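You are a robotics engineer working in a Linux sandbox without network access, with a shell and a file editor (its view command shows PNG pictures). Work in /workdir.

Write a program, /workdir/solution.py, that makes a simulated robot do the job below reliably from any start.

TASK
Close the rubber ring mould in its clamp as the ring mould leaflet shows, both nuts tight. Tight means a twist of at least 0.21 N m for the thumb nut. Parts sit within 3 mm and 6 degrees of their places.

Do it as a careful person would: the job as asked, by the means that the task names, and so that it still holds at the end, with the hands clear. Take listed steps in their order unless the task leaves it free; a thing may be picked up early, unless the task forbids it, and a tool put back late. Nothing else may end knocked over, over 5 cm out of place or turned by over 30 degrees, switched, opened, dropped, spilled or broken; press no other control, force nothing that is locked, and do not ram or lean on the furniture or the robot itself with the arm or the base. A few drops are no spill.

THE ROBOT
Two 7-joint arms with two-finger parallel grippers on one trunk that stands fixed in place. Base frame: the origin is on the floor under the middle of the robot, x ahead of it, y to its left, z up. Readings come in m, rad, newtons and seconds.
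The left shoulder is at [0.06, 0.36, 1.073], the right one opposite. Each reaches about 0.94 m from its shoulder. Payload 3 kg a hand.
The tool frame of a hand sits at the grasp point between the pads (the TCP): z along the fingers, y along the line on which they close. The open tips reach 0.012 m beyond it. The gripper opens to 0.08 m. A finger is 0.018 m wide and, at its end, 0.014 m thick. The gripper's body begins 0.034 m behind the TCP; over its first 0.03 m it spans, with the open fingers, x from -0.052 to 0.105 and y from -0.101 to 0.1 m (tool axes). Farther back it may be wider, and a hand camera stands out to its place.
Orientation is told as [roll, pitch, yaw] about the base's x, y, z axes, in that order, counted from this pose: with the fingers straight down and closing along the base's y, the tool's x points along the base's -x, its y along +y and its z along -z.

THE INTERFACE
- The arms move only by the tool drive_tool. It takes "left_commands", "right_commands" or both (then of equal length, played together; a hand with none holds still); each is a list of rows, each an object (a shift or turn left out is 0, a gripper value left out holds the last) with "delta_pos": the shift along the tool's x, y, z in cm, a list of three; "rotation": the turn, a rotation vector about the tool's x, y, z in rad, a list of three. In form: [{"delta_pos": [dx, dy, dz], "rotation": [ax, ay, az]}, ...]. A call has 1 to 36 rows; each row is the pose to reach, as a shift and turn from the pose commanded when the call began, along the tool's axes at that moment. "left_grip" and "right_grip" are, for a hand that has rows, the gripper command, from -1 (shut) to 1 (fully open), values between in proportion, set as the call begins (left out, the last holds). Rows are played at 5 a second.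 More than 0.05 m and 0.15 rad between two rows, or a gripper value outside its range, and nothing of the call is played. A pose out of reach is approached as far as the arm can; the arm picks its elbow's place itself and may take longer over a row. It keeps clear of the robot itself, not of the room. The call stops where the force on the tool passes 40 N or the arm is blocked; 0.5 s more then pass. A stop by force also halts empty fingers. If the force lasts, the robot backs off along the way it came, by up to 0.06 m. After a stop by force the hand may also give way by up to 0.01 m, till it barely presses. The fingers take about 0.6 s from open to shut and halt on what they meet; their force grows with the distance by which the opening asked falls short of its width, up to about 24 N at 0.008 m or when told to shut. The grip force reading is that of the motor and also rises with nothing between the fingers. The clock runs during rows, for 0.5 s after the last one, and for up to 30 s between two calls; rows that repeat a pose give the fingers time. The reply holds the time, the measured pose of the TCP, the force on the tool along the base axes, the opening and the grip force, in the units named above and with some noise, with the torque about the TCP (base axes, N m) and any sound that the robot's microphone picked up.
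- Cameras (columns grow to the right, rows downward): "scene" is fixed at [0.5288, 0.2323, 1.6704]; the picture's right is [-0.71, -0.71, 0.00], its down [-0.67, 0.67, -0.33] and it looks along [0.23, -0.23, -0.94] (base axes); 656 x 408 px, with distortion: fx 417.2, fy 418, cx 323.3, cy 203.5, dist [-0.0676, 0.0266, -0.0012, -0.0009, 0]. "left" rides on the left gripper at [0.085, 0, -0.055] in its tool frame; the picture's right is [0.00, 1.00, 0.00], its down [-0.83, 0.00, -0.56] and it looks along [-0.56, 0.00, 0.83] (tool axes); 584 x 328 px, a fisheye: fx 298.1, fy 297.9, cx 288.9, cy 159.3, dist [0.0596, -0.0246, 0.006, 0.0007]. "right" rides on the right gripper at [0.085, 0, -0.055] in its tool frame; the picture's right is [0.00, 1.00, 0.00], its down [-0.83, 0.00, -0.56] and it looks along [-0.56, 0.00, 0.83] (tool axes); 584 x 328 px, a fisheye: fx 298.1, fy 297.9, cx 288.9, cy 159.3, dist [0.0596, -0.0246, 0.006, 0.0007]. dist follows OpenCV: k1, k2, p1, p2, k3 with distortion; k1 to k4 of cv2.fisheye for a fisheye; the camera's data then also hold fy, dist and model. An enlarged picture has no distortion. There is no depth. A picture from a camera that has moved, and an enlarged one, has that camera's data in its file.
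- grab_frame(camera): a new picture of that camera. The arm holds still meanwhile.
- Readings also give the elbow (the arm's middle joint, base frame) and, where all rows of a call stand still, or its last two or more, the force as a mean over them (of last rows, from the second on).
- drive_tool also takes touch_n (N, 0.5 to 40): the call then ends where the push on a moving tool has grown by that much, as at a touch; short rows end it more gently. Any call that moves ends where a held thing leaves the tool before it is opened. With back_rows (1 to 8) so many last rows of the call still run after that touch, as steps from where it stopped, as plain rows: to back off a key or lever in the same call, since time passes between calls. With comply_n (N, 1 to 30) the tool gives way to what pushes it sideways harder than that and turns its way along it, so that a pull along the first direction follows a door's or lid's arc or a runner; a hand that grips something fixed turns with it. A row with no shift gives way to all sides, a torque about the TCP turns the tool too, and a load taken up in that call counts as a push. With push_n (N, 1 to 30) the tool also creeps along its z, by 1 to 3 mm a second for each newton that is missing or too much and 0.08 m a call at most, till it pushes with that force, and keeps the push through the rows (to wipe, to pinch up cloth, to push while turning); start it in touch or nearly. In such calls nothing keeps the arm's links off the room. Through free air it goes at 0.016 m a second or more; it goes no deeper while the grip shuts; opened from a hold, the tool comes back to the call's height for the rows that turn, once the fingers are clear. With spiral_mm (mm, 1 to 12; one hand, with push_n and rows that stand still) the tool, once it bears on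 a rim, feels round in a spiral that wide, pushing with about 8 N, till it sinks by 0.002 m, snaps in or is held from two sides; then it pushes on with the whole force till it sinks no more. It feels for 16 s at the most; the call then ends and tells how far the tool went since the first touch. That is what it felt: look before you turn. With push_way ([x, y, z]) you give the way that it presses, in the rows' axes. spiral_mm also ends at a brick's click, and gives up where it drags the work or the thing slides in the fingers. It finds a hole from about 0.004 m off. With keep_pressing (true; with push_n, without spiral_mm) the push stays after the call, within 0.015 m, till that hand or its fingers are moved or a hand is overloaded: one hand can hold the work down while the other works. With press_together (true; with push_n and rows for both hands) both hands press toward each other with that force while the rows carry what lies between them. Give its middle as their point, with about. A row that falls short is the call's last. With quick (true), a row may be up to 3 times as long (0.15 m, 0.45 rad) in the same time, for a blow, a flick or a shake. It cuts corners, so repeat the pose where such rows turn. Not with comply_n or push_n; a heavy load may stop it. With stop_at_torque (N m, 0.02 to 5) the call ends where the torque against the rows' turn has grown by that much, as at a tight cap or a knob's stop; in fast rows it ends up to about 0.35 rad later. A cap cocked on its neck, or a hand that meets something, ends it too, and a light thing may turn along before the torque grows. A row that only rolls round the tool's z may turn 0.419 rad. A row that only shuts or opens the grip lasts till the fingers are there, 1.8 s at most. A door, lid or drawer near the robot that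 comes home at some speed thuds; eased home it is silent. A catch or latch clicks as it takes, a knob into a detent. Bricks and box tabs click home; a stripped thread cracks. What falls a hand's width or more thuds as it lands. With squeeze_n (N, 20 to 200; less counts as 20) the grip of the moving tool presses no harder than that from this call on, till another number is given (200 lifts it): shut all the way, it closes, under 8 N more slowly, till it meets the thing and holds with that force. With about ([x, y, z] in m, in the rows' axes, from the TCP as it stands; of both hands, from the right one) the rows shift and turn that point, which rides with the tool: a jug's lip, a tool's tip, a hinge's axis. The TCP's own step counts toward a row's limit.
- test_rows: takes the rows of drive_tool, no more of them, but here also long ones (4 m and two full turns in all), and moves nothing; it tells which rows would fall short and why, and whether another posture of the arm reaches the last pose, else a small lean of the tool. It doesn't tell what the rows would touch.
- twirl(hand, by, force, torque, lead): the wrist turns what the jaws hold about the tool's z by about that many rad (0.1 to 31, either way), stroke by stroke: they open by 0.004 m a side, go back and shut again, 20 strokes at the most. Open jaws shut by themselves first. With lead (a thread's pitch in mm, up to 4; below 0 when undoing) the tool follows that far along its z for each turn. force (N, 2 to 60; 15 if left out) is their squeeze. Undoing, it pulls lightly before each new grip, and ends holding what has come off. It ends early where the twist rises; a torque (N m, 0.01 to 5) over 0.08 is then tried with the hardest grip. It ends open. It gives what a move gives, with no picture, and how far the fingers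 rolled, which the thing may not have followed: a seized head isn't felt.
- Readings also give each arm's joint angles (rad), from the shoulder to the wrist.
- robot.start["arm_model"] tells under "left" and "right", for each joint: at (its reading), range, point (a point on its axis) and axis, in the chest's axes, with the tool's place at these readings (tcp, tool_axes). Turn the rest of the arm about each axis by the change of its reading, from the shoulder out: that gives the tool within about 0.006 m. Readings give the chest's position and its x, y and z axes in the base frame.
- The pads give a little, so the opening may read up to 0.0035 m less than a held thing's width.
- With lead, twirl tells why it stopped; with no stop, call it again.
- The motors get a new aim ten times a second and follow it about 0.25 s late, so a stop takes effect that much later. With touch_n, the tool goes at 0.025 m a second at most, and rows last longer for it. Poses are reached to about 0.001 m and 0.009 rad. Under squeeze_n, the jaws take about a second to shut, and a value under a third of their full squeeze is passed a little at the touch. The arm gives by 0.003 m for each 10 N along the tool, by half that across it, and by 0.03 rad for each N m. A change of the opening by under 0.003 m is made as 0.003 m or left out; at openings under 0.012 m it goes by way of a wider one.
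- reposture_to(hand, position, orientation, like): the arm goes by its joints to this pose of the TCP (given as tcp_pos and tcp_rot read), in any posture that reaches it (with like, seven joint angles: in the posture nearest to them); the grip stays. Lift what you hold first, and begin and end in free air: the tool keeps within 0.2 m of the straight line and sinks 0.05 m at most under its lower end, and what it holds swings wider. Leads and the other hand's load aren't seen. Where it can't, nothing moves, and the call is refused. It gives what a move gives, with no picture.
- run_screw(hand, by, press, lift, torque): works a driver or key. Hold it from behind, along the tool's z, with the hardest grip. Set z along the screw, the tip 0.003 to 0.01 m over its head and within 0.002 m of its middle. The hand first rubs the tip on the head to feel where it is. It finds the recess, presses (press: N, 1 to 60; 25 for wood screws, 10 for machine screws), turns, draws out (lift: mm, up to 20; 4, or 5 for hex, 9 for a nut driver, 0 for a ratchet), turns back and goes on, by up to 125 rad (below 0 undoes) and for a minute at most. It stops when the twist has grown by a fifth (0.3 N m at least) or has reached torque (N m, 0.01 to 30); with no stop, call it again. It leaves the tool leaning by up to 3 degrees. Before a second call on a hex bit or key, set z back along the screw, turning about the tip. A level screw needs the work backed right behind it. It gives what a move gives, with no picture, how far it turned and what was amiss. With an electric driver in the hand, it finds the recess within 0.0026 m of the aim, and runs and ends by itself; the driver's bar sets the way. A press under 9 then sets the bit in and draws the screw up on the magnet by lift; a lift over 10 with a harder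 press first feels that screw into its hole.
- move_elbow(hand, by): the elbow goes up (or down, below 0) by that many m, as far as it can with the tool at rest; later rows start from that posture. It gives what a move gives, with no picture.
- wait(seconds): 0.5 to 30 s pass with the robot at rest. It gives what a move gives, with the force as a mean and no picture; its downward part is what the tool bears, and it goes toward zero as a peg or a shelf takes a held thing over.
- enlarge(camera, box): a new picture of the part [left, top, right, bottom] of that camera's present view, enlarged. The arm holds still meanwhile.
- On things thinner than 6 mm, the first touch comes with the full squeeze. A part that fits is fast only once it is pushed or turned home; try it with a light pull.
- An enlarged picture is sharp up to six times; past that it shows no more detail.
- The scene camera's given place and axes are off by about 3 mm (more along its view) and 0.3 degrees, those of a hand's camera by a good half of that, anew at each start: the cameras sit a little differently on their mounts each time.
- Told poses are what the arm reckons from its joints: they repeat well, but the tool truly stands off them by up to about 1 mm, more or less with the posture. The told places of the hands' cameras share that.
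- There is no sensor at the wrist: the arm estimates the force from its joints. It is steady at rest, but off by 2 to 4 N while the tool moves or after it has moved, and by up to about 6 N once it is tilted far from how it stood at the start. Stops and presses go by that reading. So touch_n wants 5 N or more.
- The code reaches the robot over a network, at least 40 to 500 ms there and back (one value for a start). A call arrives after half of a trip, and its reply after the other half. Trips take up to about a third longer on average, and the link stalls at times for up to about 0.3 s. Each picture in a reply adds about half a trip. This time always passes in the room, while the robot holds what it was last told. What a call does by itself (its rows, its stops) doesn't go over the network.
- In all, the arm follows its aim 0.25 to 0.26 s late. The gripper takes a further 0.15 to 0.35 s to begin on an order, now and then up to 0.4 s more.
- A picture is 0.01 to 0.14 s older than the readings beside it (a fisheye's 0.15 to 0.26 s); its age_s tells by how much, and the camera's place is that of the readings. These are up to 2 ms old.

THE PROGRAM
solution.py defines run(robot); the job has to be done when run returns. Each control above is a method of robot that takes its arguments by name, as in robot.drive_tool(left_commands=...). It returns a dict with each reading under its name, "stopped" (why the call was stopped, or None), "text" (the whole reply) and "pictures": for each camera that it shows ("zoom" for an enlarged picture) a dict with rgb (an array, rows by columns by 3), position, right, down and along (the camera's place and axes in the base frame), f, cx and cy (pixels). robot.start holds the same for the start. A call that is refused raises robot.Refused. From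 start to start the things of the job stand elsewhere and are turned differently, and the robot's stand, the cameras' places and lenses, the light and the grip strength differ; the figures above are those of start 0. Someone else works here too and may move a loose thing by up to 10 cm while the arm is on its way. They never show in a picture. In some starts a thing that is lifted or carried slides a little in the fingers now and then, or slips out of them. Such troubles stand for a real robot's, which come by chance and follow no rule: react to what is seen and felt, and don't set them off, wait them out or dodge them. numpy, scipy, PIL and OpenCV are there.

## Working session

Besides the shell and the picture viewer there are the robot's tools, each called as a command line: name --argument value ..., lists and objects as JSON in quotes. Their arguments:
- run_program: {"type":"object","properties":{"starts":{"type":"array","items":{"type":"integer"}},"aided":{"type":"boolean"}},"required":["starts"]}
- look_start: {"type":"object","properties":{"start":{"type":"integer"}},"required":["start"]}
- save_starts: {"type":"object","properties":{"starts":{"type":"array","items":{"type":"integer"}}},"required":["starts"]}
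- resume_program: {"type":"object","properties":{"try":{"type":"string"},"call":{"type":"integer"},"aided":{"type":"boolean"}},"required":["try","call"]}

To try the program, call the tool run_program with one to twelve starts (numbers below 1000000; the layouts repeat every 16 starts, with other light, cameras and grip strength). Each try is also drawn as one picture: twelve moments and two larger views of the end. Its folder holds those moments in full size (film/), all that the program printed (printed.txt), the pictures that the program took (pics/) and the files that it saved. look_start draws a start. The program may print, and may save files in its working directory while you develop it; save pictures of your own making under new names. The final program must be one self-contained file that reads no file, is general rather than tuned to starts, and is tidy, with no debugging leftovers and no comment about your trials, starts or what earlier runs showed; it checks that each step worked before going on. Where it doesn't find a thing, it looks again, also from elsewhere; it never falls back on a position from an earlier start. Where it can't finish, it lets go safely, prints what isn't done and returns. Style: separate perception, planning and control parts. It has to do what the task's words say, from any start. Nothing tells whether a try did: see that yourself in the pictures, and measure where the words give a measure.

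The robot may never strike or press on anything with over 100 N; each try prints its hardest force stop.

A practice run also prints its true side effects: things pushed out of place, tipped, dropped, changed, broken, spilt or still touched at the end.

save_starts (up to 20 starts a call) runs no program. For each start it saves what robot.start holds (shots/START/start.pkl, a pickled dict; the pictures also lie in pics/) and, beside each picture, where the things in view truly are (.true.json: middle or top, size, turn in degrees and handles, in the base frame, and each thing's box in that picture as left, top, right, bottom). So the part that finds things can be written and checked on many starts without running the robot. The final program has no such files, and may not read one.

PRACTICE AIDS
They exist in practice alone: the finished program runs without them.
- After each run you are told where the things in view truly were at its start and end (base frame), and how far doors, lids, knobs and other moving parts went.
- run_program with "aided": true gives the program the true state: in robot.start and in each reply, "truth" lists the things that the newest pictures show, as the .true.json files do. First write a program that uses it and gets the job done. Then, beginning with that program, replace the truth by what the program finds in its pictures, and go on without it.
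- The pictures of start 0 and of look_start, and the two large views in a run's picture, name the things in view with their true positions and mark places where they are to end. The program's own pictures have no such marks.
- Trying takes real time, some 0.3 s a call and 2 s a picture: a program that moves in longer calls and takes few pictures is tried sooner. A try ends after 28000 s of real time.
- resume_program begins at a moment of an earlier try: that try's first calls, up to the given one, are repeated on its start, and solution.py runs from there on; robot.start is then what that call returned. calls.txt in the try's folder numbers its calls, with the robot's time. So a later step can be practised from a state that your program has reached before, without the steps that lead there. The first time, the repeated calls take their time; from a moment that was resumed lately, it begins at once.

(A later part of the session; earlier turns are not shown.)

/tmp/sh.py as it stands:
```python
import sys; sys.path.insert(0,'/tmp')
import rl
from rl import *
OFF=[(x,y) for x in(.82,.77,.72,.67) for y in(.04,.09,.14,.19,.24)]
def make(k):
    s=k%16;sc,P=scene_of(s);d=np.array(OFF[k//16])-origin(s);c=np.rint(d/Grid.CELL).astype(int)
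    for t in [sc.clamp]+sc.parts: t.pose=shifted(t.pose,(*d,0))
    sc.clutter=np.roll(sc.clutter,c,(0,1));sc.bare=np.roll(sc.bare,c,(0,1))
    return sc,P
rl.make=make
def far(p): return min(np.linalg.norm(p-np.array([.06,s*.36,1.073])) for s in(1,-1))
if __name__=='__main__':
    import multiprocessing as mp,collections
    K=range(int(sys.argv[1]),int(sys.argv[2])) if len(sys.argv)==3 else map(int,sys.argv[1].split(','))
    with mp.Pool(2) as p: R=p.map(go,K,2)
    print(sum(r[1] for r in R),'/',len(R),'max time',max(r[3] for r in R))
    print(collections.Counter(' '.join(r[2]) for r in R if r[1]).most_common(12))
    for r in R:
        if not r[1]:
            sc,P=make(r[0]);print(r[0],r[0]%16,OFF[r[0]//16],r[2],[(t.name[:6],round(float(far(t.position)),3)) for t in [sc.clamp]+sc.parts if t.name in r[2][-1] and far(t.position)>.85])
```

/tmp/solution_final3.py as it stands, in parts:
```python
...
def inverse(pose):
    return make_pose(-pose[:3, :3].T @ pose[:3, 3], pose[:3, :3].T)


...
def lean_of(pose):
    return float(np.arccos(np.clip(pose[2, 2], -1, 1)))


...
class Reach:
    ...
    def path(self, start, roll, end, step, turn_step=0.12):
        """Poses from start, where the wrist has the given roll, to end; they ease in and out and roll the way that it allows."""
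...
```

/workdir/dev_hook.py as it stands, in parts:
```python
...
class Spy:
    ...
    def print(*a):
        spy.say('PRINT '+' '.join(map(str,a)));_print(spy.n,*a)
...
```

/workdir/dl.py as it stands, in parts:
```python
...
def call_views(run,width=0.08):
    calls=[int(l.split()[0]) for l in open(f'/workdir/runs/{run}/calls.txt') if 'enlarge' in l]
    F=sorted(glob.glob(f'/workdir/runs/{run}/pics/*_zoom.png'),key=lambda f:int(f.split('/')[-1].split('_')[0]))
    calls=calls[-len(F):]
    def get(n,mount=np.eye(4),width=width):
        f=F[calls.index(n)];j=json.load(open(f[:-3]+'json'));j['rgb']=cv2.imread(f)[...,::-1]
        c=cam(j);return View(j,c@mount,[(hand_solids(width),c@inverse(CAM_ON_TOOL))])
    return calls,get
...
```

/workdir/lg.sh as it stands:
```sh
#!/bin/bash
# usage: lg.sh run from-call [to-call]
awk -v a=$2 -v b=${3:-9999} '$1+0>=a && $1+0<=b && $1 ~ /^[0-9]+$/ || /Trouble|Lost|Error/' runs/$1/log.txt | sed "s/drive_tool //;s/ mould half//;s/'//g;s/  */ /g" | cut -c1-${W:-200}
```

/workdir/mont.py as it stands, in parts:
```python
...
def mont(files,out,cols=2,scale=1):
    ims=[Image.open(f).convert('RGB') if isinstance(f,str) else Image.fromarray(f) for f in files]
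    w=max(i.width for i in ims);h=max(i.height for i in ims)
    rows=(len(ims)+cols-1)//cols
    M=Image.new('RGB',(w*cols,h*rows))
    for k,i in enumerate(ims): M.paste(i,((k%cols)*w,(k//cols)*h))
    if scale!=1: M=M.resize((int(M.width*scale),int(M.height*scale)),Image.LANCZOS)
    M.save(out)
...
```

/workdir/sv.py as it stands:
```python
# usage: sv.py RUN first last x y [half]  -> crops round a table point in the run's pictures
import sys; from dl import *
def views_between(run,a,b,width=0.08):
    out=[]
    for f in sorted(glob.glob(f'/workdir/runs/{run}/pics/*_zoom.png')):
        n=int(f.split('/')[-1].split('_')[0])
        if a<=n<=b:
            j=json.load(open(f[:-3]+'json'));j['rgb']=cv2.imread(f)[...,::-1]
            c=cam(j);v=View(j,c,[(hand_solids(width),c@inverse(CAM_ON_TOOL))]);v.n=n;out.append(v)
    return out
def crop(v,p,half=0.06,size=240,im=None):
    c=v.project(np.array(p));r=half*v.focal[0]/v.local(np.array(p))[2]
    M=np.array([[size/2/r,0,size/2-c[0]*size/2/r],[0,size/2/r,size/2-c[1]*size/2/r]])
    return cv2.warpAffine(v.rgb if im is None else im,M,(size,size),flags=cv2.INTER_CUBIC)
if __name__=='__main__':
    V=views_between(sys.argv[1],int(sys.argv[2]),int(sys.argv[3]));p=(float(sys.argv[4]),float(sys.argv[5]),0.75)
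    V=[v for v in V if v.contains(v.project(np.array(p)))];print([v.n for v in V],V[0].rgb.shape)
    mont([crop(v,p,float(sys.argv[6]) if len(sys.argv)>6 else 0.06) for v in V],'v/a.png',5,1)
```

run_program --starts '[177,174,179]' --aided true

```text
start 177: the program ran to its end; ended at 1216 s after 389 calls; force stops 0; side effects: none; picture: runs/075_start177/film.png
truly, at the start (base frame, m): mould clamp middle [0.663, 0.028, 0.776], turned 5.0 degrees; yellow mould half middle [0.503, 0.28, 0.748], turned 40.0 degrees; pink mould half middle [0.424, -0.088, 0.748], turned 105.0 degrees; pressure plate middle [0.469, 0.056, 0.744], turned -95.0 degrees; slim brass core middle [0.504, -0.087, 0.751], turned -56.0 degrees; stout brass core middle [0.625, 0.294, 0.751], turned 83.0 degrees; brass sprue bush middle [0.638, -0.107, 0.757], turned 61.0 degrees; thumb nut middle [0.513, 0.183, 0.747], turned -101.0 degrees; thumb nut middle [0.566, -0.069, 0.747], turned -145.0 degrees; bush block middle [0.67, 0.19, 0.75], turned -90.0 degrees; orange case middle [0.62, 0.355, 0.749], turned -82.0 degrees; black case middle [0.53, 0.36, 0.749], turned -94.0 degrees; white card box right side middle [0.568, 0.442, 0.741], turned to 0.0 degrees (shut 90.0, open 0.0); white card box right back ear middle [0.651, 0.442, 0.741], turned to 0.0 degrees (shut 90.0, open 0.0); ring mould leaflet middle [0.906, 0.15, 0.873], turned -97.0 degrees; white card box right front ear middle [0.483, 0.442, 0.741], turned to -0.0 degrees (shut 90.0, open 0.0)
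truly, at the end (base frame, m): mould clamp middle [0.647, 0.027, 0.776], turned 4.0 degrees; yellow mould half middle [0.648, 0.027, 0.76], turned 4.0 degrees; pink mould half middle [0.648, 0.027, 0.776], turned 4.0 degrees; pressure plate middle [0.648, 0.028, 0.788], turned -176.0 degrees; slim brass core middle [0.631, 0.026, 0.771], turned -48.0 degrees; stout brass core middle [0.664, 0.029, 0.771], turned 86.0 degrees; brass sprue bush middle [0.649, 0.011, 0.789], turned 65.0 degrees; thumb nut middle [0.703, 0.031, 0.799], turned 168.0 degrees; thumb nut middle [0.592, 0.024, 0.799], turned 151.0 degrees; white card box inner wall middle [0.436, 0.55, 0.741], turned to 0.0 degrees (shut 90.0, open 0.0); white card box wall top middle [0.46, 0.55, 0.741], turned to -0.0 degrees (shut 90.0, open 0.0); white card box front wall middle [0.485, 0.55, 0.741], turned to -0.0 degrees (shut 90.0, open 0.0); white card box right front ear middle [0.483, 0.442, 0.741], turned to -0.0 degrees (shut 90.0, open 0.0); white card box left front ear middle [0.483, 0.658, 0.741], turned to -0.0 degrees (shut 90.0, open 0.0); black case middle [0.53, 0.36, 0.749], turned -94.0 degrees; white card box middle [0.568, 0.55, 0.741], turned -90.0 degrees
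truly, parts that move: white card box right side turns from 90 (shut) to 0 (open) degrees: 0 at the start, 0 to 0 on the way, 0 at the end; white card box right back ear turns from 90 (shut) to 0 (open) degrees: 0 at the start, 0 to 0 on the way, 0 at the end; white card box right front ear turns from 90 (shut) to 0 (open) degrees: -0 at the start, -0 to -0 on the way, -0 at the end; white card box inner wall turns from 90 (shut) to 0 (open) degrees: 0 at the start, 0 to 0 on the way, 0 at the end; white card box wall top turns from 90 (shut) to 0 (open) degrees: -0 at the start, -0 to -0 on the way, -0 at the end; white card box front wall turns from 90 (shut) to 0 (open) degrees: -0 at the start, -0 to -0 on the way, -0 at the end; white card box left front ear turns from 90 (shut) to 0 (open) degrees: -0 at the start, -0 to -0 on the way, -0 at the end; white card box right lid wing turns from 90 (shut) to 0 (open) degrees: 0 at the start, 0 to 0 on the way, 0 at the end
167 Set back: the thumb nut is not where it was.
389 The mould is closed and both nuts are tight.

start 174: the program ran to its end; ended at 1178 s after 393 calls; force stops 0; side effects: none; picture: runs/075_start174/film.png
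truly, at the start (base frame, m): mould clamp middle [0.63, -0.084, 0.776], turned -90.0 degrees; yellow mould half middle [0.559, 0.101, 0.748], turned 46.0 degrees; pink mould half middle [0.694, -0.223, 0.748], turned -54.0 degrees; pressure plate middle [0.472, -0.291, 0.744], turned 8.0 degrees; slim brass core middle [0.71, -0.025, 0.751], turned -26.0 degrees; stout brass core middle [0.766, -0.081, 0.751], turned -162.0 degrees; brass sprue bush middle [0.434, 0.137, 0.757], turned -38.0 degrees; thumb nut middle [0.513, -0.054, 0.747], turned -27.0 degrees; thumb nut middle [0.514, -0.142, 0.747], turned 94.0 degrees; black case middle [0.53, 0.21, 0.749], turned -94.0 degrees; orange case middle [0.62, 0.205, 0.749], turned -82.0 degrees; bush block middle [0.67, 0.04, 0.75], turned -90.0 degrees; white card box right side middle [0.568, 0.292, 0.741], turned to 0.0 degrees (shut 90.0, open 0.0); white card box right back ear middle [0.651, 0.292, 0.741], turned to 0.0 degrees (shut 90.0, open 0.0); white card box right front ear middle [0.483, 0.292, 0.741], turned to -0.0 degrees (shut 90.0, open 0.0); white card box right lid wing middle [0.732, 0.302, 0.741], turned to 0.0 degrees (shut 90.0, open 0.0)
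truly, at the end (base frame, m): mould clamp middle [0.625, -0.084, 0.776], turned -92.0 degrees; yellow mould half middle [0.625, -0.084, 0.76], turned -92.0 degrees; pink mould half middle [0.625, -0.084, 0.776], turned -92.0 degrees; pressure plate middle [0.625, -0.085, 0.788], turned 88.0 degrees; slim brass core middle [0.626, -0.067, 0.771], turned -84.0 degrees; stout brass core middle [0.624, -0.1, 0.771], turned -133.0 degrees; brass sprue bush middle [0.608, -0.083, 0.789], turned -39.0 degrees; thumb nut middle [0.626, -0.028, 0.799], turned -110.0 degrees; thumb nut middle [0.623, -0.14, 0.799], turned -12.0 degrees; white card box left front ear middle [0.483, 0.508, 0.741], turned to -0.0 degrees (shut 90.0, open 0.0); white card box inner wall middle [0.436, 0.4, 0.741], turned to 0.0 degrees (shut 90.0, open 0.0); white card box wall top middle [0.46, 0.4, 0.741], turned to -0.0 degrees (shut 90.0, open 0.0); white card box front wall middle [0.485, 0.4, 0.741], turned to -0.0 degrees (shut 90.0, open 0.0); red case middle [0.53, 0.59, 0.749], turned -85.0 degrees; white card box left side middle [0.568, 0.508, 0.741], turned to 0.0 degrees (shut 90.0, open 0.0); white card box middle [0.568, 0.4, 0.741], turned -90.0 degrees
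truly, parts that move: white card box right side turns from 90 (shut) to 0 (open) degrees: 0 at the start, 0 to 0 on the way, 0 at the end; white card box right back ear turns from 90 (shut) to 0 (open) degrees: 0 at the start, 0 to 0 on the way, 0 at the end; white card box right front ear turns from 90 (shut) to 0 (open) degrees: -0 at the start, -0 to -0 on the way, -0 at the end; white card box right lid wing turns from 90 (shut) to 0 (open) degrees: 0 at the start, 0 to 0 on the way, 0 at the end; white card box left front ear turns from 90 (shut) to 0 (open) degrees: -0 at the start, -0 to -0 on the way, -0 at the end; white card box inner wall turns from 90 (shut) to 0 (open) degrees: 0 at the start, 0 to 0 on the way, 0 at the end; white card box wall top turns from 90 (shut) to 0 (open) degrees: -0 at the start, -0 to -0 on the way, -0 at the end; white card box front wall turns from 90 (shut) to 0 (open) degrees: -0 at the start, -0 to -0 on the way, -0 at the end
105 Set back: the slim core cannot be brought to its place.
393 The mould is closed and both nuts are tight.

start 179: the program ran to its end; ended at 1122 s after 346 calls; force stops 0; side effects: none; picture: runs/075_start179/film.png
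truly, at the start (base frame, m): mould clamp middle [0.559, -0.043, 0.776], turned 38.0 degrees; yellow mould half middle [0.479, 0.184, 0.748], turned -167.0 degrees; pink mould half middle [0.632, -0.213, 0.748], turned 62.0 degrees; pressure plate middle [0.608, 0.179, 0.744], turned 179.0 degrees; slim brass core middle [0.396, -0.037, 0.751], turned -170.0 degrees; stout brass core middle [0.689, -0.122, 0.751], turned 23.0 degrees; brass sprue bush middle [0.703, -0.001, 0.757], turned 166.0 degrees; thumb nut middle [0.564, 0.09, 0.747], turned 109.0 degrees; thumb nut middle [0.519, -0.217, 0.747], turned 164.0 degrees; bush block middle [0.67, 0.09, 0.75], turned -90.0 degrees; orange case middle [0.62, 0.255, 0.749], turned -82.0 degrees; black case middle [0.53, 0.26, 0.749], turned -94.0 degrees; white card box right side middle [0.568, 0.342, 0.741], turned to 0.0 degrees (shut 90.0, open 0.0); white card box right back ear middle [0.651, 0.342, 0.741], turned to 0.0 degrees (shut 90.0, open 0.0); white card box right front ear middle [0.483, 0.342, 0.741], turned to -0.0 degrees (shut 90.0, open 0.0); ring mould leaflet middle [0.909, -0.01, 0.873], turned -71.0 degrees
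truly, at the end (base frame, m): mould clamp middle [0.558, -0.042, 0.776], turned 36.0 degrees; yellow mould half middle [0.558, -0.041, 0.76], turned 35.0 degrees; pink mould half middle [0.559, -0.041, 0.776], turned 34.0 degrees; pressure plate middle [0.559, -0.042, 0.788], turned 36.0 degrees; slim brass core middle [0.545, -0.051, 0.771], turned -180.0 degrees; stout brass core middle [0.572, -0.032, 0.771], turned 10.0 degrees; brass sprue bush middle [0.569, -0.055, 0.789], turned 170.0 degrees; thumb nut middle [0.513, -0.074, 0.799], turned 41.0 degrees; thumb nut middle [0.604, -0.009, 0.799], turned 29.0 degrees; white card box inner wall middle [0.436, 0.45, 0.741], turned to 0.0 degrees (shut 90.0, open 0.0); white card box wall top middle [0.46, 0.45, 0.741], turned to -0.0 degrees (shut 90.0, open 0.0); white card box front wall middle [0.485, 0.45, 0.741], turned to -0.0 degrees (shut 90.0, open 0.0); white card box left front ear middle [0.483, 0.558, 0.741], turned to -0.0 degrees (shut 90.0, open 0.0); white card box right front ear middle [0.483, 0.342, 0.741], turned to -0.0 degrees (shut 90.0, open 0.0); red case middle [0.53, 0.64, 0.749], turned -85.0 degrees; white card box middle [0.568, 0.45, 0.741], turned -90.0 degrees
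truly, parts that move: white card box right side turns from 90 (shut) to 0 (open) degrees: 0 at the start, 0 to 0 on the way, 0 at the end; white card box right back ear turns from 90 (shut) to 0 (open) degrees: 0 at the start, 0 to 0 on the way, 0 at the end; white card box right front ear turns from 90 (shut) to 0 (open) degrees: -0 at the start, -0 to -0 on the way, -0 at the end; white card box inner wall turns from 90 (shut) to 0 (open) degrees: 0 at the start, 0 to 0 on the way, 0 at the end; white card box wall top turns from 90 (shut) to 0 (open) degrees: -0 at the start, -0 to -0 on the way, -0 at the end; white card box front wall turns from 90 (shut) to 0 (open) degrees: -0 at the start, -0 to -0 on the way, -0 at the end; white card box left front ear turns from 90 (shut) to 0 (open) degrees: -0 at the start, -0 to -0 on the way, -0 at the end; white card box right lid wing turns from 90 (shut) to 0 (open) degrees: 0 at the start, 0 to 0 on the way, 0 at the end
346 The mould is closed and both nuts are tight.
```

```bash
cd /workdir; cat > /tmp/u3.py <<'E'
import sys; sys.path.insert(0,'/workdir')
from sv import *
run=sys.argv[1];a,b=int(sys.argv[2]),int(sys.argv[3])
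calls,g=call_views(run)
ims=[];lab=[]
for c in calls:
    if a<=c<=b:
        v=g(c)
        if v.camera[2,3]<0.9:
            im=cv2.resize(v.rgb,(240,240),interpolation=cv2.INTER_AREA).copy();cv2.putText(im,str(c),(4,18),0,0.6,(255,255,0),2);ims.append(im)
            t=v.camera@inverse(CAM_ON_TOOL);print(c,t[:3,3]*1e3,round(np.pi-lean_of(t),2))
mont(ims,'v/a.png',6,1)
E
python /tmp/u3.py 074_start177 90 736; W=220 ./lg.sh 075_start174 75 135 | grep -v "n=[0-9]* {[a-z]*_grip: 1.0}"
```

```text
94 [507.55 283.1  803.67] 0.01
102 [656.85  27.86 789.16] 0.0
106 [657.23  25.83 770.75] 0.01
110 [656.85  26.31 814.91] 0.01
112 [623.02 293.58 808.7 ] 0.01
118 [660.54  88.64 833.58] 0.0
120 [665.12  28.28 806.81] 0.01
124 [666.13  27.29 783.83] 0.01
129 [666.04  27.35 829.19] 0.01
134 [503.84 -86.88 808.09] 0.0
171 [452.46 -34.9  804.15] 0.65
218 [449.52 -35.08 803.61] 0.65
263 [451.79 -34.13 803.64] 0.49
305 [450.99 -36.3  804.28] 0.49
320 [493.9  -76.23 804.4 ] 0.52
334 [ 525.28 -138.6   808.74] 0.01
342 [633.89  25.02 807.36] 0.01
346 [634.26  25.35 785.86] 0.01
351 [633.43  24.67 831.35] 0.01
353 [423.97 -87.77 800.95] 0.0
361 [650.24  25.92 816.06] 0.0
365 [651.31  26.37 798.71] 0.02
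367 [651.85  26.7  782.4 ] 0.02
371 [652.82  27.1  826.95] 0.02
373 [469.    54.66 801.45] 0.01
381 [650.    25.94 842.93] 0.01
384 [650.46  26.27 800.98] 0.01
387 [649.84  26.63 845.94] 0.01
391 [513.28 182.82 801.64] 0.01
399 [705.62  31.83 843.3 ] 0.01
403 [706.47  30.99 815.87] 0.01
410 [567.23 -69.62 802.85] 0.01
527 [537.7   22.85 804.75] 0.52
533 [472.84  24.7  782.73] 0.87
552 [477.13  17.32 799.27] 0.01
595 [475.15  20.11 799.39] 0.0
639 [477.06  17.72 800.64] 0.2
684 [478.61  19.12 804.41] 0.2
730 [476.93  19.07 804.5 ] 0.2
 75 183 l n=3 {} p=[629.5 -80.2 777.1] F=[-0.4 1.4 0.9] Mz=0.19 w=47.9/26 j3=0.13 j7=-0.80 ez=1.19 | 
 76 184 l n=3 {} p=[629.5 -81.2 782.2] F=[-0.4 1.4 0.5] Mz=0.14 w=47.9/25 j3=0.13 j7=-0.81 ez=1.20 | 
 77 185 l n=3 {} p=[629.4 -79.3 779.6] F=[-0.1 0.9 -0.5] Mz=0.19 w=47.9/26 j3=0.10 j7=-0.78 ez=1.19 | 
 78 187 l n=5 {touch_n: 7.0} p=[629.7 -79.2 770.1] F=[-1.2 1.2 0.6] Mz=0.11 w=47.9/26 j3=0.10 j7=-0.78 ez=1.18 | stopped in row 5 (left hand): TOUCH
 79 189 l n=5 {push_n: 12.0} p=[630. -79.6 770. ] F=[-6.2 3.2 13.5] Mz=0.01 w=48.1/26 j3=0.10 j7=-0.78 ez=1.18 | 
 80 189 fit yellow v1 sup=0.92 d=[-0.1 0.4 -0. ] r=[ 0.1 -0. 0. ] err=[-1. 0.4 -0.1] -0.1
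 80 189 MEAS slid=[-0.1 0.4 -0. ] off=[0.5 0.8 0.6] r=[-0.1 -0. 0.1]
 80 189 let_go 
 81 191 l n=1 {left_grip: 0.45} p=[630. -79.5 770. ] F=[-0.6 0.6 0.7] Mz=0.08 w=58.0/0 j3=0.10 j7=-0.78 ez=1.18 | 
 82 193 l n=8 {} p=[628.9 -79. 809.3] F=[-0.6 1.2 0.2] Mz=0.06 w=58.0/0 j3=0.11 j7=-0.78 ez=1.21 | 
 83 194 l n=3 {} p=[630.4 -79. 814.8] F=[-0.7 1.7 -0.2] Mz=-0.01 w=58.0/0 j3=0.11 j7=-0.78 ez=1.21 | 
 84 194 fit clamp v1 sup=0.92 d=[0.1 0.8 0.1] r=[-0. -0. -0.1] err=[-0.3 -0.5 -0.6] -0.3
 84 194 fit yellow v1 sup=1.00 d=[ 0.4 -0.3 0.2] r=[-0. -0. 0.2] err=[-0.9 0.1 -0.4] -0.1
 84 194 fit yellow v1 sup=1.00 d=[ 0.4 -0.3 -2.3] r=[-0. -0. 0.2] err=[-0.9 0.1 -0.4] -0.1
 84 194 fit yellow v1 sup=1.00 d=[ 0.4 -0.3 -4.8] r=[-0. -0. 0.2] err=[-0.9 0.1 -0.4] -0.1
 84 194 INPLACE yellow True mounted=True [(0.2, 0, 1.0), (0.2, 0, 1.0), (0.2, 0, 1.0)]
 84 194 carry_out stout core right cost=0.2 host=yellow tilt=[0.0, 0.0]
 86 202 reposture_to l n=0 {hand: left, position: [0.38, 0.5, 1.0731], orientation: [0.0, 0.0, 0.0], like: [-0.41, -0.5, 0.0, 2.5, 0.0, 1.1, -0.41]} p=[ 379.7 500.2 1072.9] F=[-0.4 1.2 -0.5] Mz=0.08 w=80.0/0 j3=0.10 j7=-
 87 206 r n=19 {right_grip: -0.31} p=[764.1 -77.3 806.9] F=[-0.6 -0.5 -0.5] Mz=-0.14 w=27.4/0 j3=0.43 j7=0.32 ez=1.16 | 
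 88 206 fit stout core v1 sup=0.66 d=[ 0.2 -2.7 0.6] r=[-0. 0. 0.] err=[-0.7 -0. 1.2] 0.0
 88 206 IDENT stout core True [(stout core, array([765.3, -81. , 740.7]), 0, err=[-0.7 -0. 1.2] 0.0), (slim core, array([1131. , 280.7, 740.2]), 0, err=[421. 305.7 0.7] 0.0), (sprue bush, array([432.4, 138. , 740.2]), 0,
 89 208 r n=4 {} p=[765.7 -81.2 781. ] F=[ 0.3 -0.1 -0.1] Mz=-0.15 w=27.4/0 j3=0.42 j7=0.31 ez=1.15 | 
 90 210 r n=6 {touch_n: 7.0} p=[765. -80.6 762.6] F=[0.7 0.4 1.3] Mz=0.01 w=27.4/0 j3=0.41 j7=0.31 ez=1.13 | 
 91 211 r n=1 {right_grip: -1.0} p=[765.1 -80.8 762.9] F=[1. 0.3 1.6] Mz=0.03 w=18.6/26 j3=0.41 j7=0.31 ez=1.13 | 
 91 211 line_up 
 92 213 r n=4 {} p=[764.9 -80.8 778.2] F=[ 0.3 0.3 -1.2] Mz=-0.05 w=18.6/27 j3=0.41 j7=0.31 ez=1.14 | 
 93 216 r n=10 {} p=[ 629.7 -101.2 860.6] F=[1.1 1.3 0.1] Mz=0.05 w=18.6/26 j3=0.63 j7=-0.03 ez=1.29 | 
 94 216 fit clamp v1 sup=0.84 d=[-0. 0.3 0.8] r=[ 0. -0. 0.4] err=[-0.3 -0.2 0.2] 0.1
 94 216 fit clamp v1 sup=0.90 d=[-0.1 0. 0.1] r=[0. 0. 0.] err=[-0.4 -0.2 0.3] 0.1
 94 216 fit yellow v1 sup=0.99 d=[ 0.2 -0.4 0.2] r=[ 0. -0. 0.2] err=[-1.1 0.4 0.4] 0.3
 95 217 r n=4 {} p=[ 629.2 -101. 805.3] F=[-0.2 -0.8 -0.2] Mz=0.05 w=18.6/26 j3=0.56 j7=-0.01 ez=1.26 | 
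 96 217 fit stout core v1 sup=0.91 d=[-0.4 -0.5 0.2] r=[-0.3 0. 0. ] err=[-1. -0.3 1.1] 0.0
 96 217 fit clamp v1 sup=0.81 d=[-0.2 -0.2 0.4] r=[-0. -0. -0.2] err=[-0.6 -0.4 0.7] -0.1
 96 217 fit clamp v1 sup=0.99 d=[ 0.2 -0.1 0.1] r=[ 0. 0. -0.5] err=[-0.4 -0.5 0.8] -0.6
 96 217 fit yellow v1 sup=0.73 d=[-0.2 -0.1 0.2] r=[ 0. -0. 0.1] err=[-1.4 0. 1.1] 0.2
 96 217 MEAS slid=[-0.4 -0.5 0.2] off=[-0.7 -0.4 22.5] r=[-0.2 0.3 0.4]
 96 217 push_home 
 97 219 r n=3 {} p=[ 630.3 -100.7 795.8] F=[0.6 0.5 1. ] Mz=0.12 w=18.6/26 j3=0.54 j7=0.01 ez=1.26 | 
 98 221 r n=6 {touch_n: 7.0} p=[ 629.7 -101.1 783. ] F=[0.5 0. 0.8] Mz=0.09 w=18.6/26 j3=0.52 j7=0.02 ez=1.25 | stopped in row 6 (right hand): TOUCH
 99 223 r n=5 {push_n: 12.0} p=[ 630. -101. 782.6] F=[-3.3 -1.9 10.2] Mz=0.07 w=18.6/26 j3=0.52 j7=0.02 ez=1.25 | 
100 223 fit stout core v1 sup=0.86 d=[ 0.4 0.8 -0.3] r=[-0.1 0.2 -0. ] err=[-0.7 0.6 1. ] 0.0
100 223 fit clamp v1 sup=0.62 d=[-0.4 0.2 -0.1] r=[-0. -0. 0.2] err=[-0.9 -0.4 0.8] -0.5
100 223 MEAS slid=[ 0.4 0.8 -0.3] off=[ 1.1 0.4 -0.5] r=[-0.1 -0.1 -0.3]
100 223 let_go 
101 227 r n=12 {right_grip: -0.46} p=[ 630. -101. 782.7] F=[ 1. 0.3 -0.8] Mz=0.05 w=21.7/0 j3=0.52 j7=0.02 ez=1.25 | 
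102 228 r n=1 {right_grip: -0.31} p=[ 630. -101. 782.7] F=[ 1. 0.2 -0.9] Mz=0.05 w=27.6/0 j3=0.52 j7=0.02 ez=1.25 | 
103 230 r n=8 {} p=[ 629.4 -101.1 822.5] F=[ 1. -0.1 0.5] Mz=-0.06 w=27.6/0 j3=0.57 j7=-0.01 ez=1.27 | 
104 231 r n=3 {} p=[ 630.7 -100.6 827.9] F=[ 0.8 -0.1 0.4] Mz=-0.04 w=27.6/0 j3=0.57 j7=-0.02 ez=1.27 | 
105 231 fit clamp v1 sup=0.91 d=[ 0.6 -0.1 -0.2] r=[-0. 0. 0.4] err=[-0.3 -0.4 0.6] -0.1
105 231 fit clamp v1 sup=0.91 d=[-0.1 0. -0. ] r=[0. 0. 0.2] err=[-0.4 -0.4 0.6] 0.1
105 231 fit yellow v1 sup=0.98 d=[ 0.1 -0.1 0. ] r=[ 0. -0. -0.6] err=[-1.2 0. 0.8] 0.2
105 231 fit stout core v1 sup=0.83 d=[ 0.2 -0.2 0.2] r=[0. 0. 0.] err=[-0.9 -0.2 1.6] 0.0
105 231 fit stout core v1 sup=0.83 d=[ 0.2 -0.2 -2.2] r=[0. 0. 0.] err=[-1. -0.2 1.6] 0.0
105 231 fit stout core v1 sup=0.34 d=[ 0.3 -0.1 1.4] r=[0. 0. 0.] err=[-0.9 -0.1 7.7] 0.0
105 231 fit stout core v1 sup=0.34 d=[ 0.2 -0.1 -1.1] r=[0. 0. 0.] err=[-0.9 -0.1 7.8] 0.0
105 231 INPLACE stout core True mounted=True [(0.2, 0, 0.83), (0.3, 0, 0.83), (6.4, 0, 0.34)]
105 231 PRINT Set back: the slim core cannot be brought to its place.
106 235 r n=1 {right_grip: -0.11} p=[ 630.7 -100.7 827.7] F=[ 0.8 -0.1 0.4] Mz=-0.05 w=35.5/0 j3=0.57 j7=-0.02 ez=1.27 | 
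107 236 r n=4 {} p=[ 630.2 -100.9 843.6] F=[-0.6 0.7 0. ] Mz=-0.05 w=35.5/0 j3=0.59 j7=-0.03 ez=1.28 | 
110 243 reposture_to r n=0 {hand: right, position: [0.38, -0.5, 1.0731], orientation: [0.0, 0.0, 0.0], like: [-0.41, -0.5, 0.0, 2.5, 0.0, 1.1, -0.41]} p=[ 380. -499.6 1073. ] F=[-0.1 0.4 -0.7] Mz=0.07 w=80.0/0 j3=0.10 j7
119 259 survey -> []
122 273 fit clamp v1 sup=0.95 d=[-0.6 -0.1 0.4] r=[0. 0. 0.1] err=[-0.6 -0.4 0.7] 0.2
122 273 fit clamp v1 sup=0.96 d=[-0. -0. -0.] r=[0. 0. 0.] err=[-0.6 -0.4 0.7] 0.2
122 273 fit yellow v1 sup=0.97 d=[-0. 0. 0.] r=[-0. -0. -0.1] err=[-1.4 0.1 1. ] 0.2
122 273 fit stout core v1 sup=0.91 d=[ 0.3 -0. 0. ] r=[ 0. -0. -0.] err=[-1. 0. 1.5] 0.0
122 273 fit slim core v1 sup=0.18 d=[0.1 0.1 1.7] r=[-0. -0. -0.] err=[-80.4 -42.9 23.1] 0.0
122 273 fit slim core v1 sup=0.19 d=[ 0.1 0. -0.8] r=[-0. -0. -0.] err=[-80.4 -42.9 23.2] 0.0
122 273 fit slim core v1 sup=0.30 d=[0. 0.1 2.2] r=[-0. -0. -0.] err=[-80.5 -42.8 28.6] 0.0
122 273 fit slim core v1 sup=0.37 d=[-0.7 -0.4 0.1] r=[-0. 0. -0.] err=[-81.2 -43.3 29. ] 0.0
122 273 fit slim core v1 sup=0.42 d=[-13.4 -9.1 17.5] r=[ 0.3 -11.5 0. ] err=[-96.9 -52.5 46.3] 0.0
122 273 INPLACE slim core False mounted=False [(1.7, 0, 0.18), (1.7, 0, 0.19), (25.1, 12, 0.42)]
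122 273 carry_out slim core right cost=0.1 host=yellow tilt=[0.0, 0.0]
123 279 r n=22 {right_grip: -0.43} p=[710. -25.3 806.9] F=[ 1.4 0.7 -0.2] Mz=0.05 w=23.2/0 j3=0.75 j7=-1.78 ez=1.17 | 
124 279 fit slim core v1 sup=0.82 d=[0.1 0.4 0.8] r=[-0. -0. -0.] err=[0.2 0. 1.5] 0.0
125 280 r n=4 {} p=[710.5 -25.1 780.7] F=[0. 1. 0.9] Mz=-0.07 w=23.2/0 j3=0.72 j7=-1.78 ez=1.15 | 
126 282 r n=6 {touch_n: 7.0} p=[710.7 -25. 763.1] F=[0.9 0.3 0.6] Mz=0.00 w=23.2/0 j3=0.70 j7=-1.77 ez=1.14 | 
127 284 r n=1 {right_grip: -1.0} p=[710.6 -25. 763. ] F=[1. 0.3 0.6] Mz=0.01 w=13.7/26 j3=0.70 j7=-1.77 ez=1.14 | 
127 284 line_up 
128 285 r n=4 {} p=[709.8 -24.3 778.7] F=[ 0.8 0.7 -0.2] Mz=-0.08 w=14.1/26 j3=0.71 j7=-1.77 ez=1.15 | 
129 290 r n=19 {} p=[570. -69.2 833.1] F=[ 1.2 0.1 -0.2] Mz=0.10 w=14.1/26 j3=0.71 j7=-0.64 ez=1.29 | 
130 290 fit clamp v1 sup=0.89 d=[ 0.3 0.2 -0.1] r=[-0. 0. -0.1] err=[-0.3 -0.3 0.5] 0.1
130 290 fit clamp v1 sup=0.88 d=[-0. 0. -0.] r=[ 0. 0. -0.] err=[-0.3 -0.2 0.5] 0.1
130 290 fit yellow v1 sup=0.96 d=[ 0. -0. -0.] r=[0. 0. 0.1] err=[-1.1 0.2 0.8] 0.2
130 290 fit stout core v1 sup=0.74 d=[ 0. -0. 0.1] r=[ 0. -0. -0.] err=[-0.7 0.1 1.4] 0.0
131 292 r n=7 {} p=[630.2 -68.7 806.2] F=[-0.6 0.5 0.7] Mz=0.00 w=14.1/26 j3=0.63 j7=-0.70 ez=1.25 | 
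132 292 fit slim core v1 sup=0.84 d=[ 0.1 -0.8 0.1] r=[-0.3 0. -0. ] err=[-0.7 0.1 0.7] 0.0
132 292 fit clamp v1 sup=0.88 d=[ 0.2 -0.1 -0. ] r=[ 0. -0. 0.1] err=[-0.2 -0.3 0.5] 0.2
132 292 fit stout core v1 sup=0.88 d=[-0.1 -0.1 -0. ] r=[-0. -0. -0.] err=[-0.6 -0. 1.4] 0.0
132 292 MEAS slid=[ 0.1 -0.8 0.1] off=[ 0.3 -1. 23.4] r=[-0. 0. -0.3]
132 292 push_home 
133 294 r n=3 {} p=[629.6 -68. 796. ] F=[0.7 0.3 0. ] Mz=0.03 w=14.1/26 j3=0.62 j7=-0.69 ez=1.24 | 
134 295 r n=6 {touch_n: 7.0} p=[630.3 -67.5 789.4] F=[ 0.8 -0.9 -0.4] Mz=0.03 w=14.1/26 j3=0.61 j7=-0.70 ez=1.24 | stopped in row 4 (right hand): TOUCH
135 297 r n=5 {push_n: 12.0} p=[630.5 -67. 782.1] F=[-4.6 -2.2 11.8] Mz=0.02 w=14.1/26 j3=0.60 j7=-0.69 ez=1.23 | 
```

View /workdir/v/a.png

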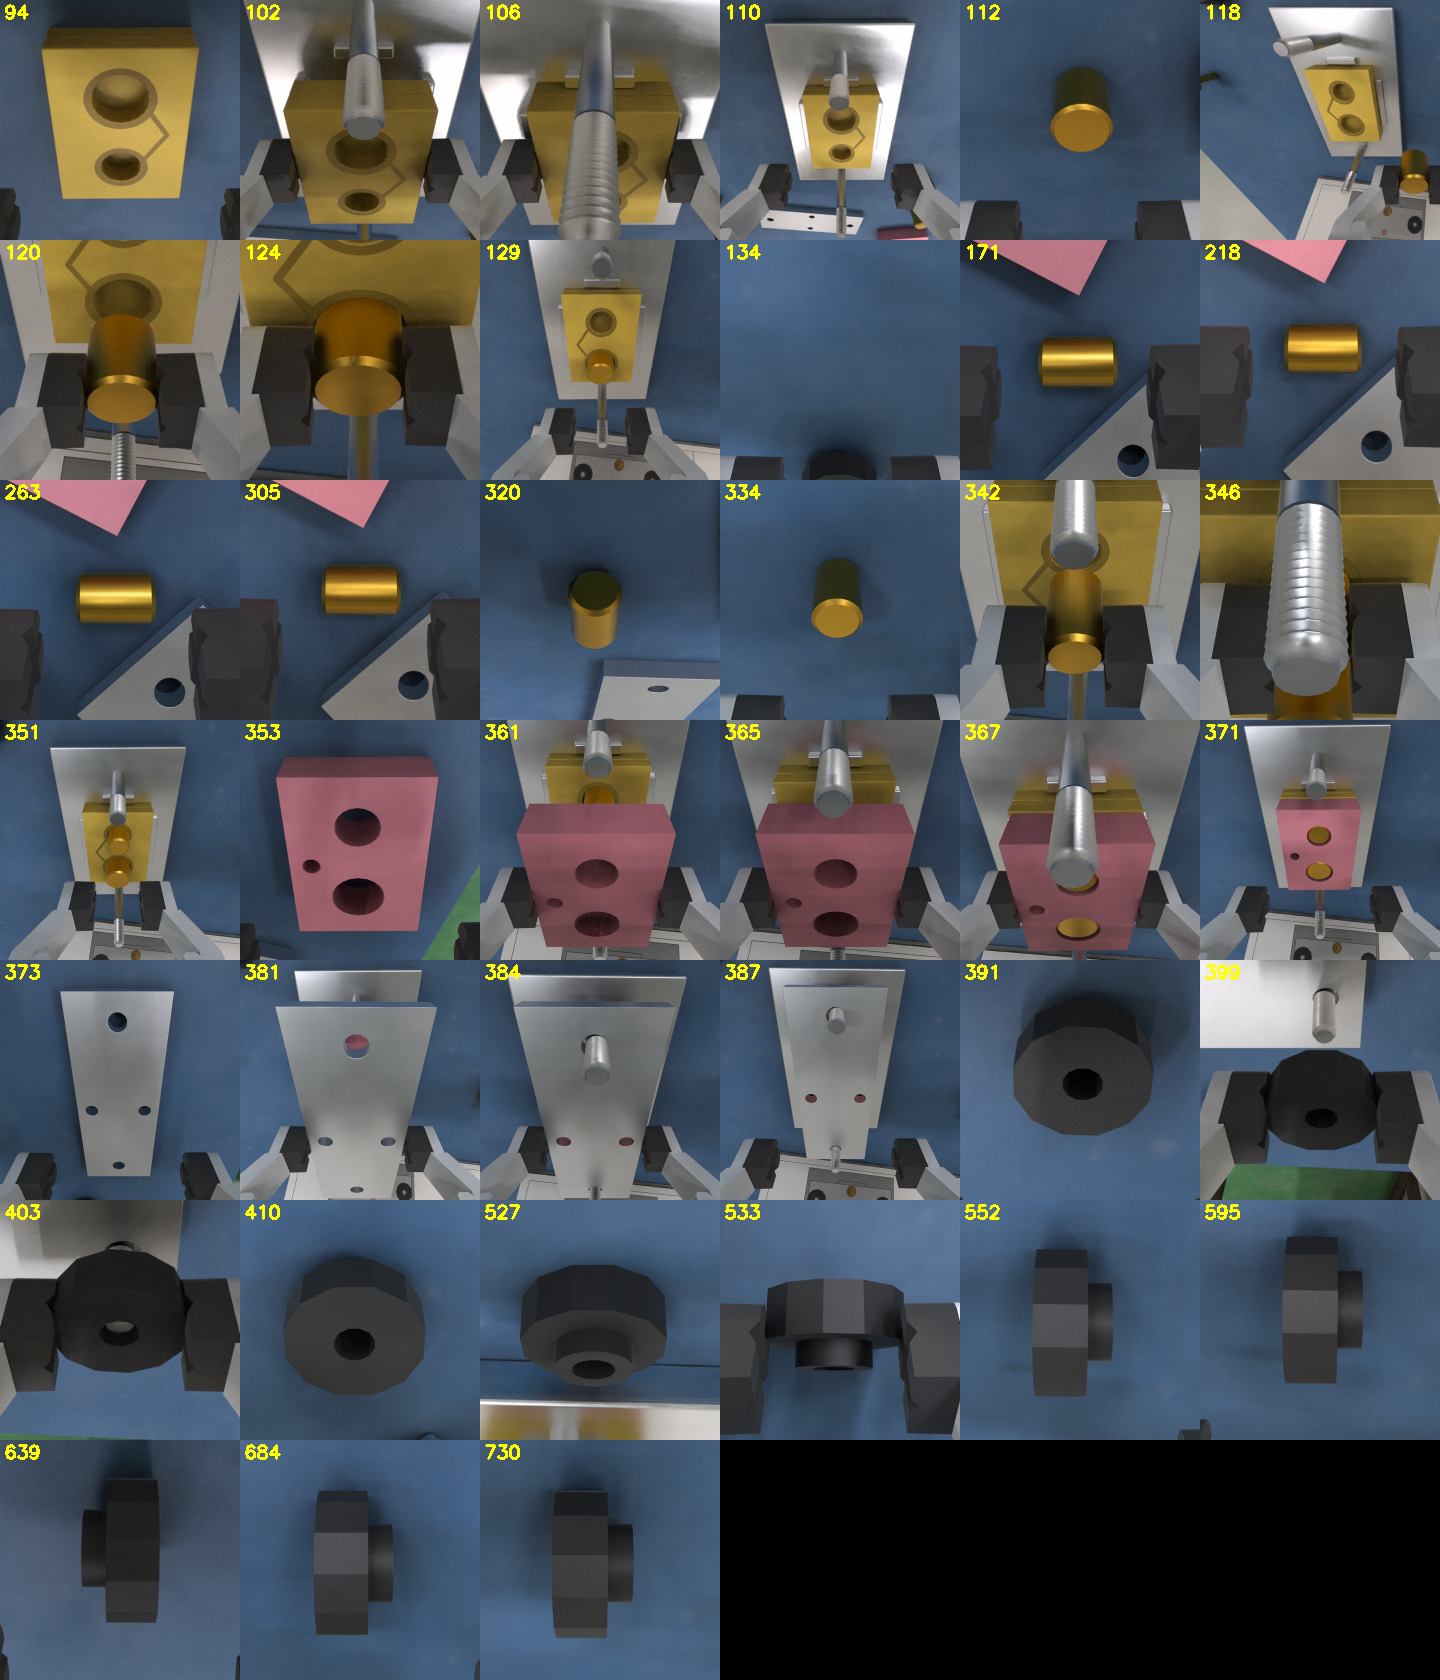

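```bash
cd /workdir && ls && wc -l src/*.py && md5sum solution.py /tmp/solution_final3.py && cat build.sh && diff -r src /tmp/src_final3 && echo same
```

```text
__pycache__
build.sh
bushlog.py
chaos.py
dev_collect.py
dev_hook.py
dev_survey.py
dims.py
dims2.py
dl.py
ed.py
ev.sh
exp.sh
explib.py
fv.py
grid.py
lg.sh
mont.py
mv.sh
nt.sh
pics
pk.sh
resume.py
runs
shots
solution.py
src
start0
surv.py
sv.py
v
    23 src/00_head.py
   185 src/10_geometry.py
   151 src/20_shapes.py
   247 src/30_fit.py
   200 src/35_find.py
    90 src/36_astray.py
   315 src/38_scene.py
    79 src/45_arm.py
   552 src/47_plan.py
    51 src/48_views.py
   202 src/50_hand.py
   505 src/60_job.py
  2600 total
1c5d5f1747f30dc18d654cfa9dcc784f  solution.py
44a16852f754ee00ecfd05c521dad379  /tmp/solution_final3.py
#!/bin/bash
cd /workdir
cat src/*.py > solution.py
if [ "$1" != final ]; then cat dev_hook.py >> solution.py; fi
python -m py_compile solution.py
same
```

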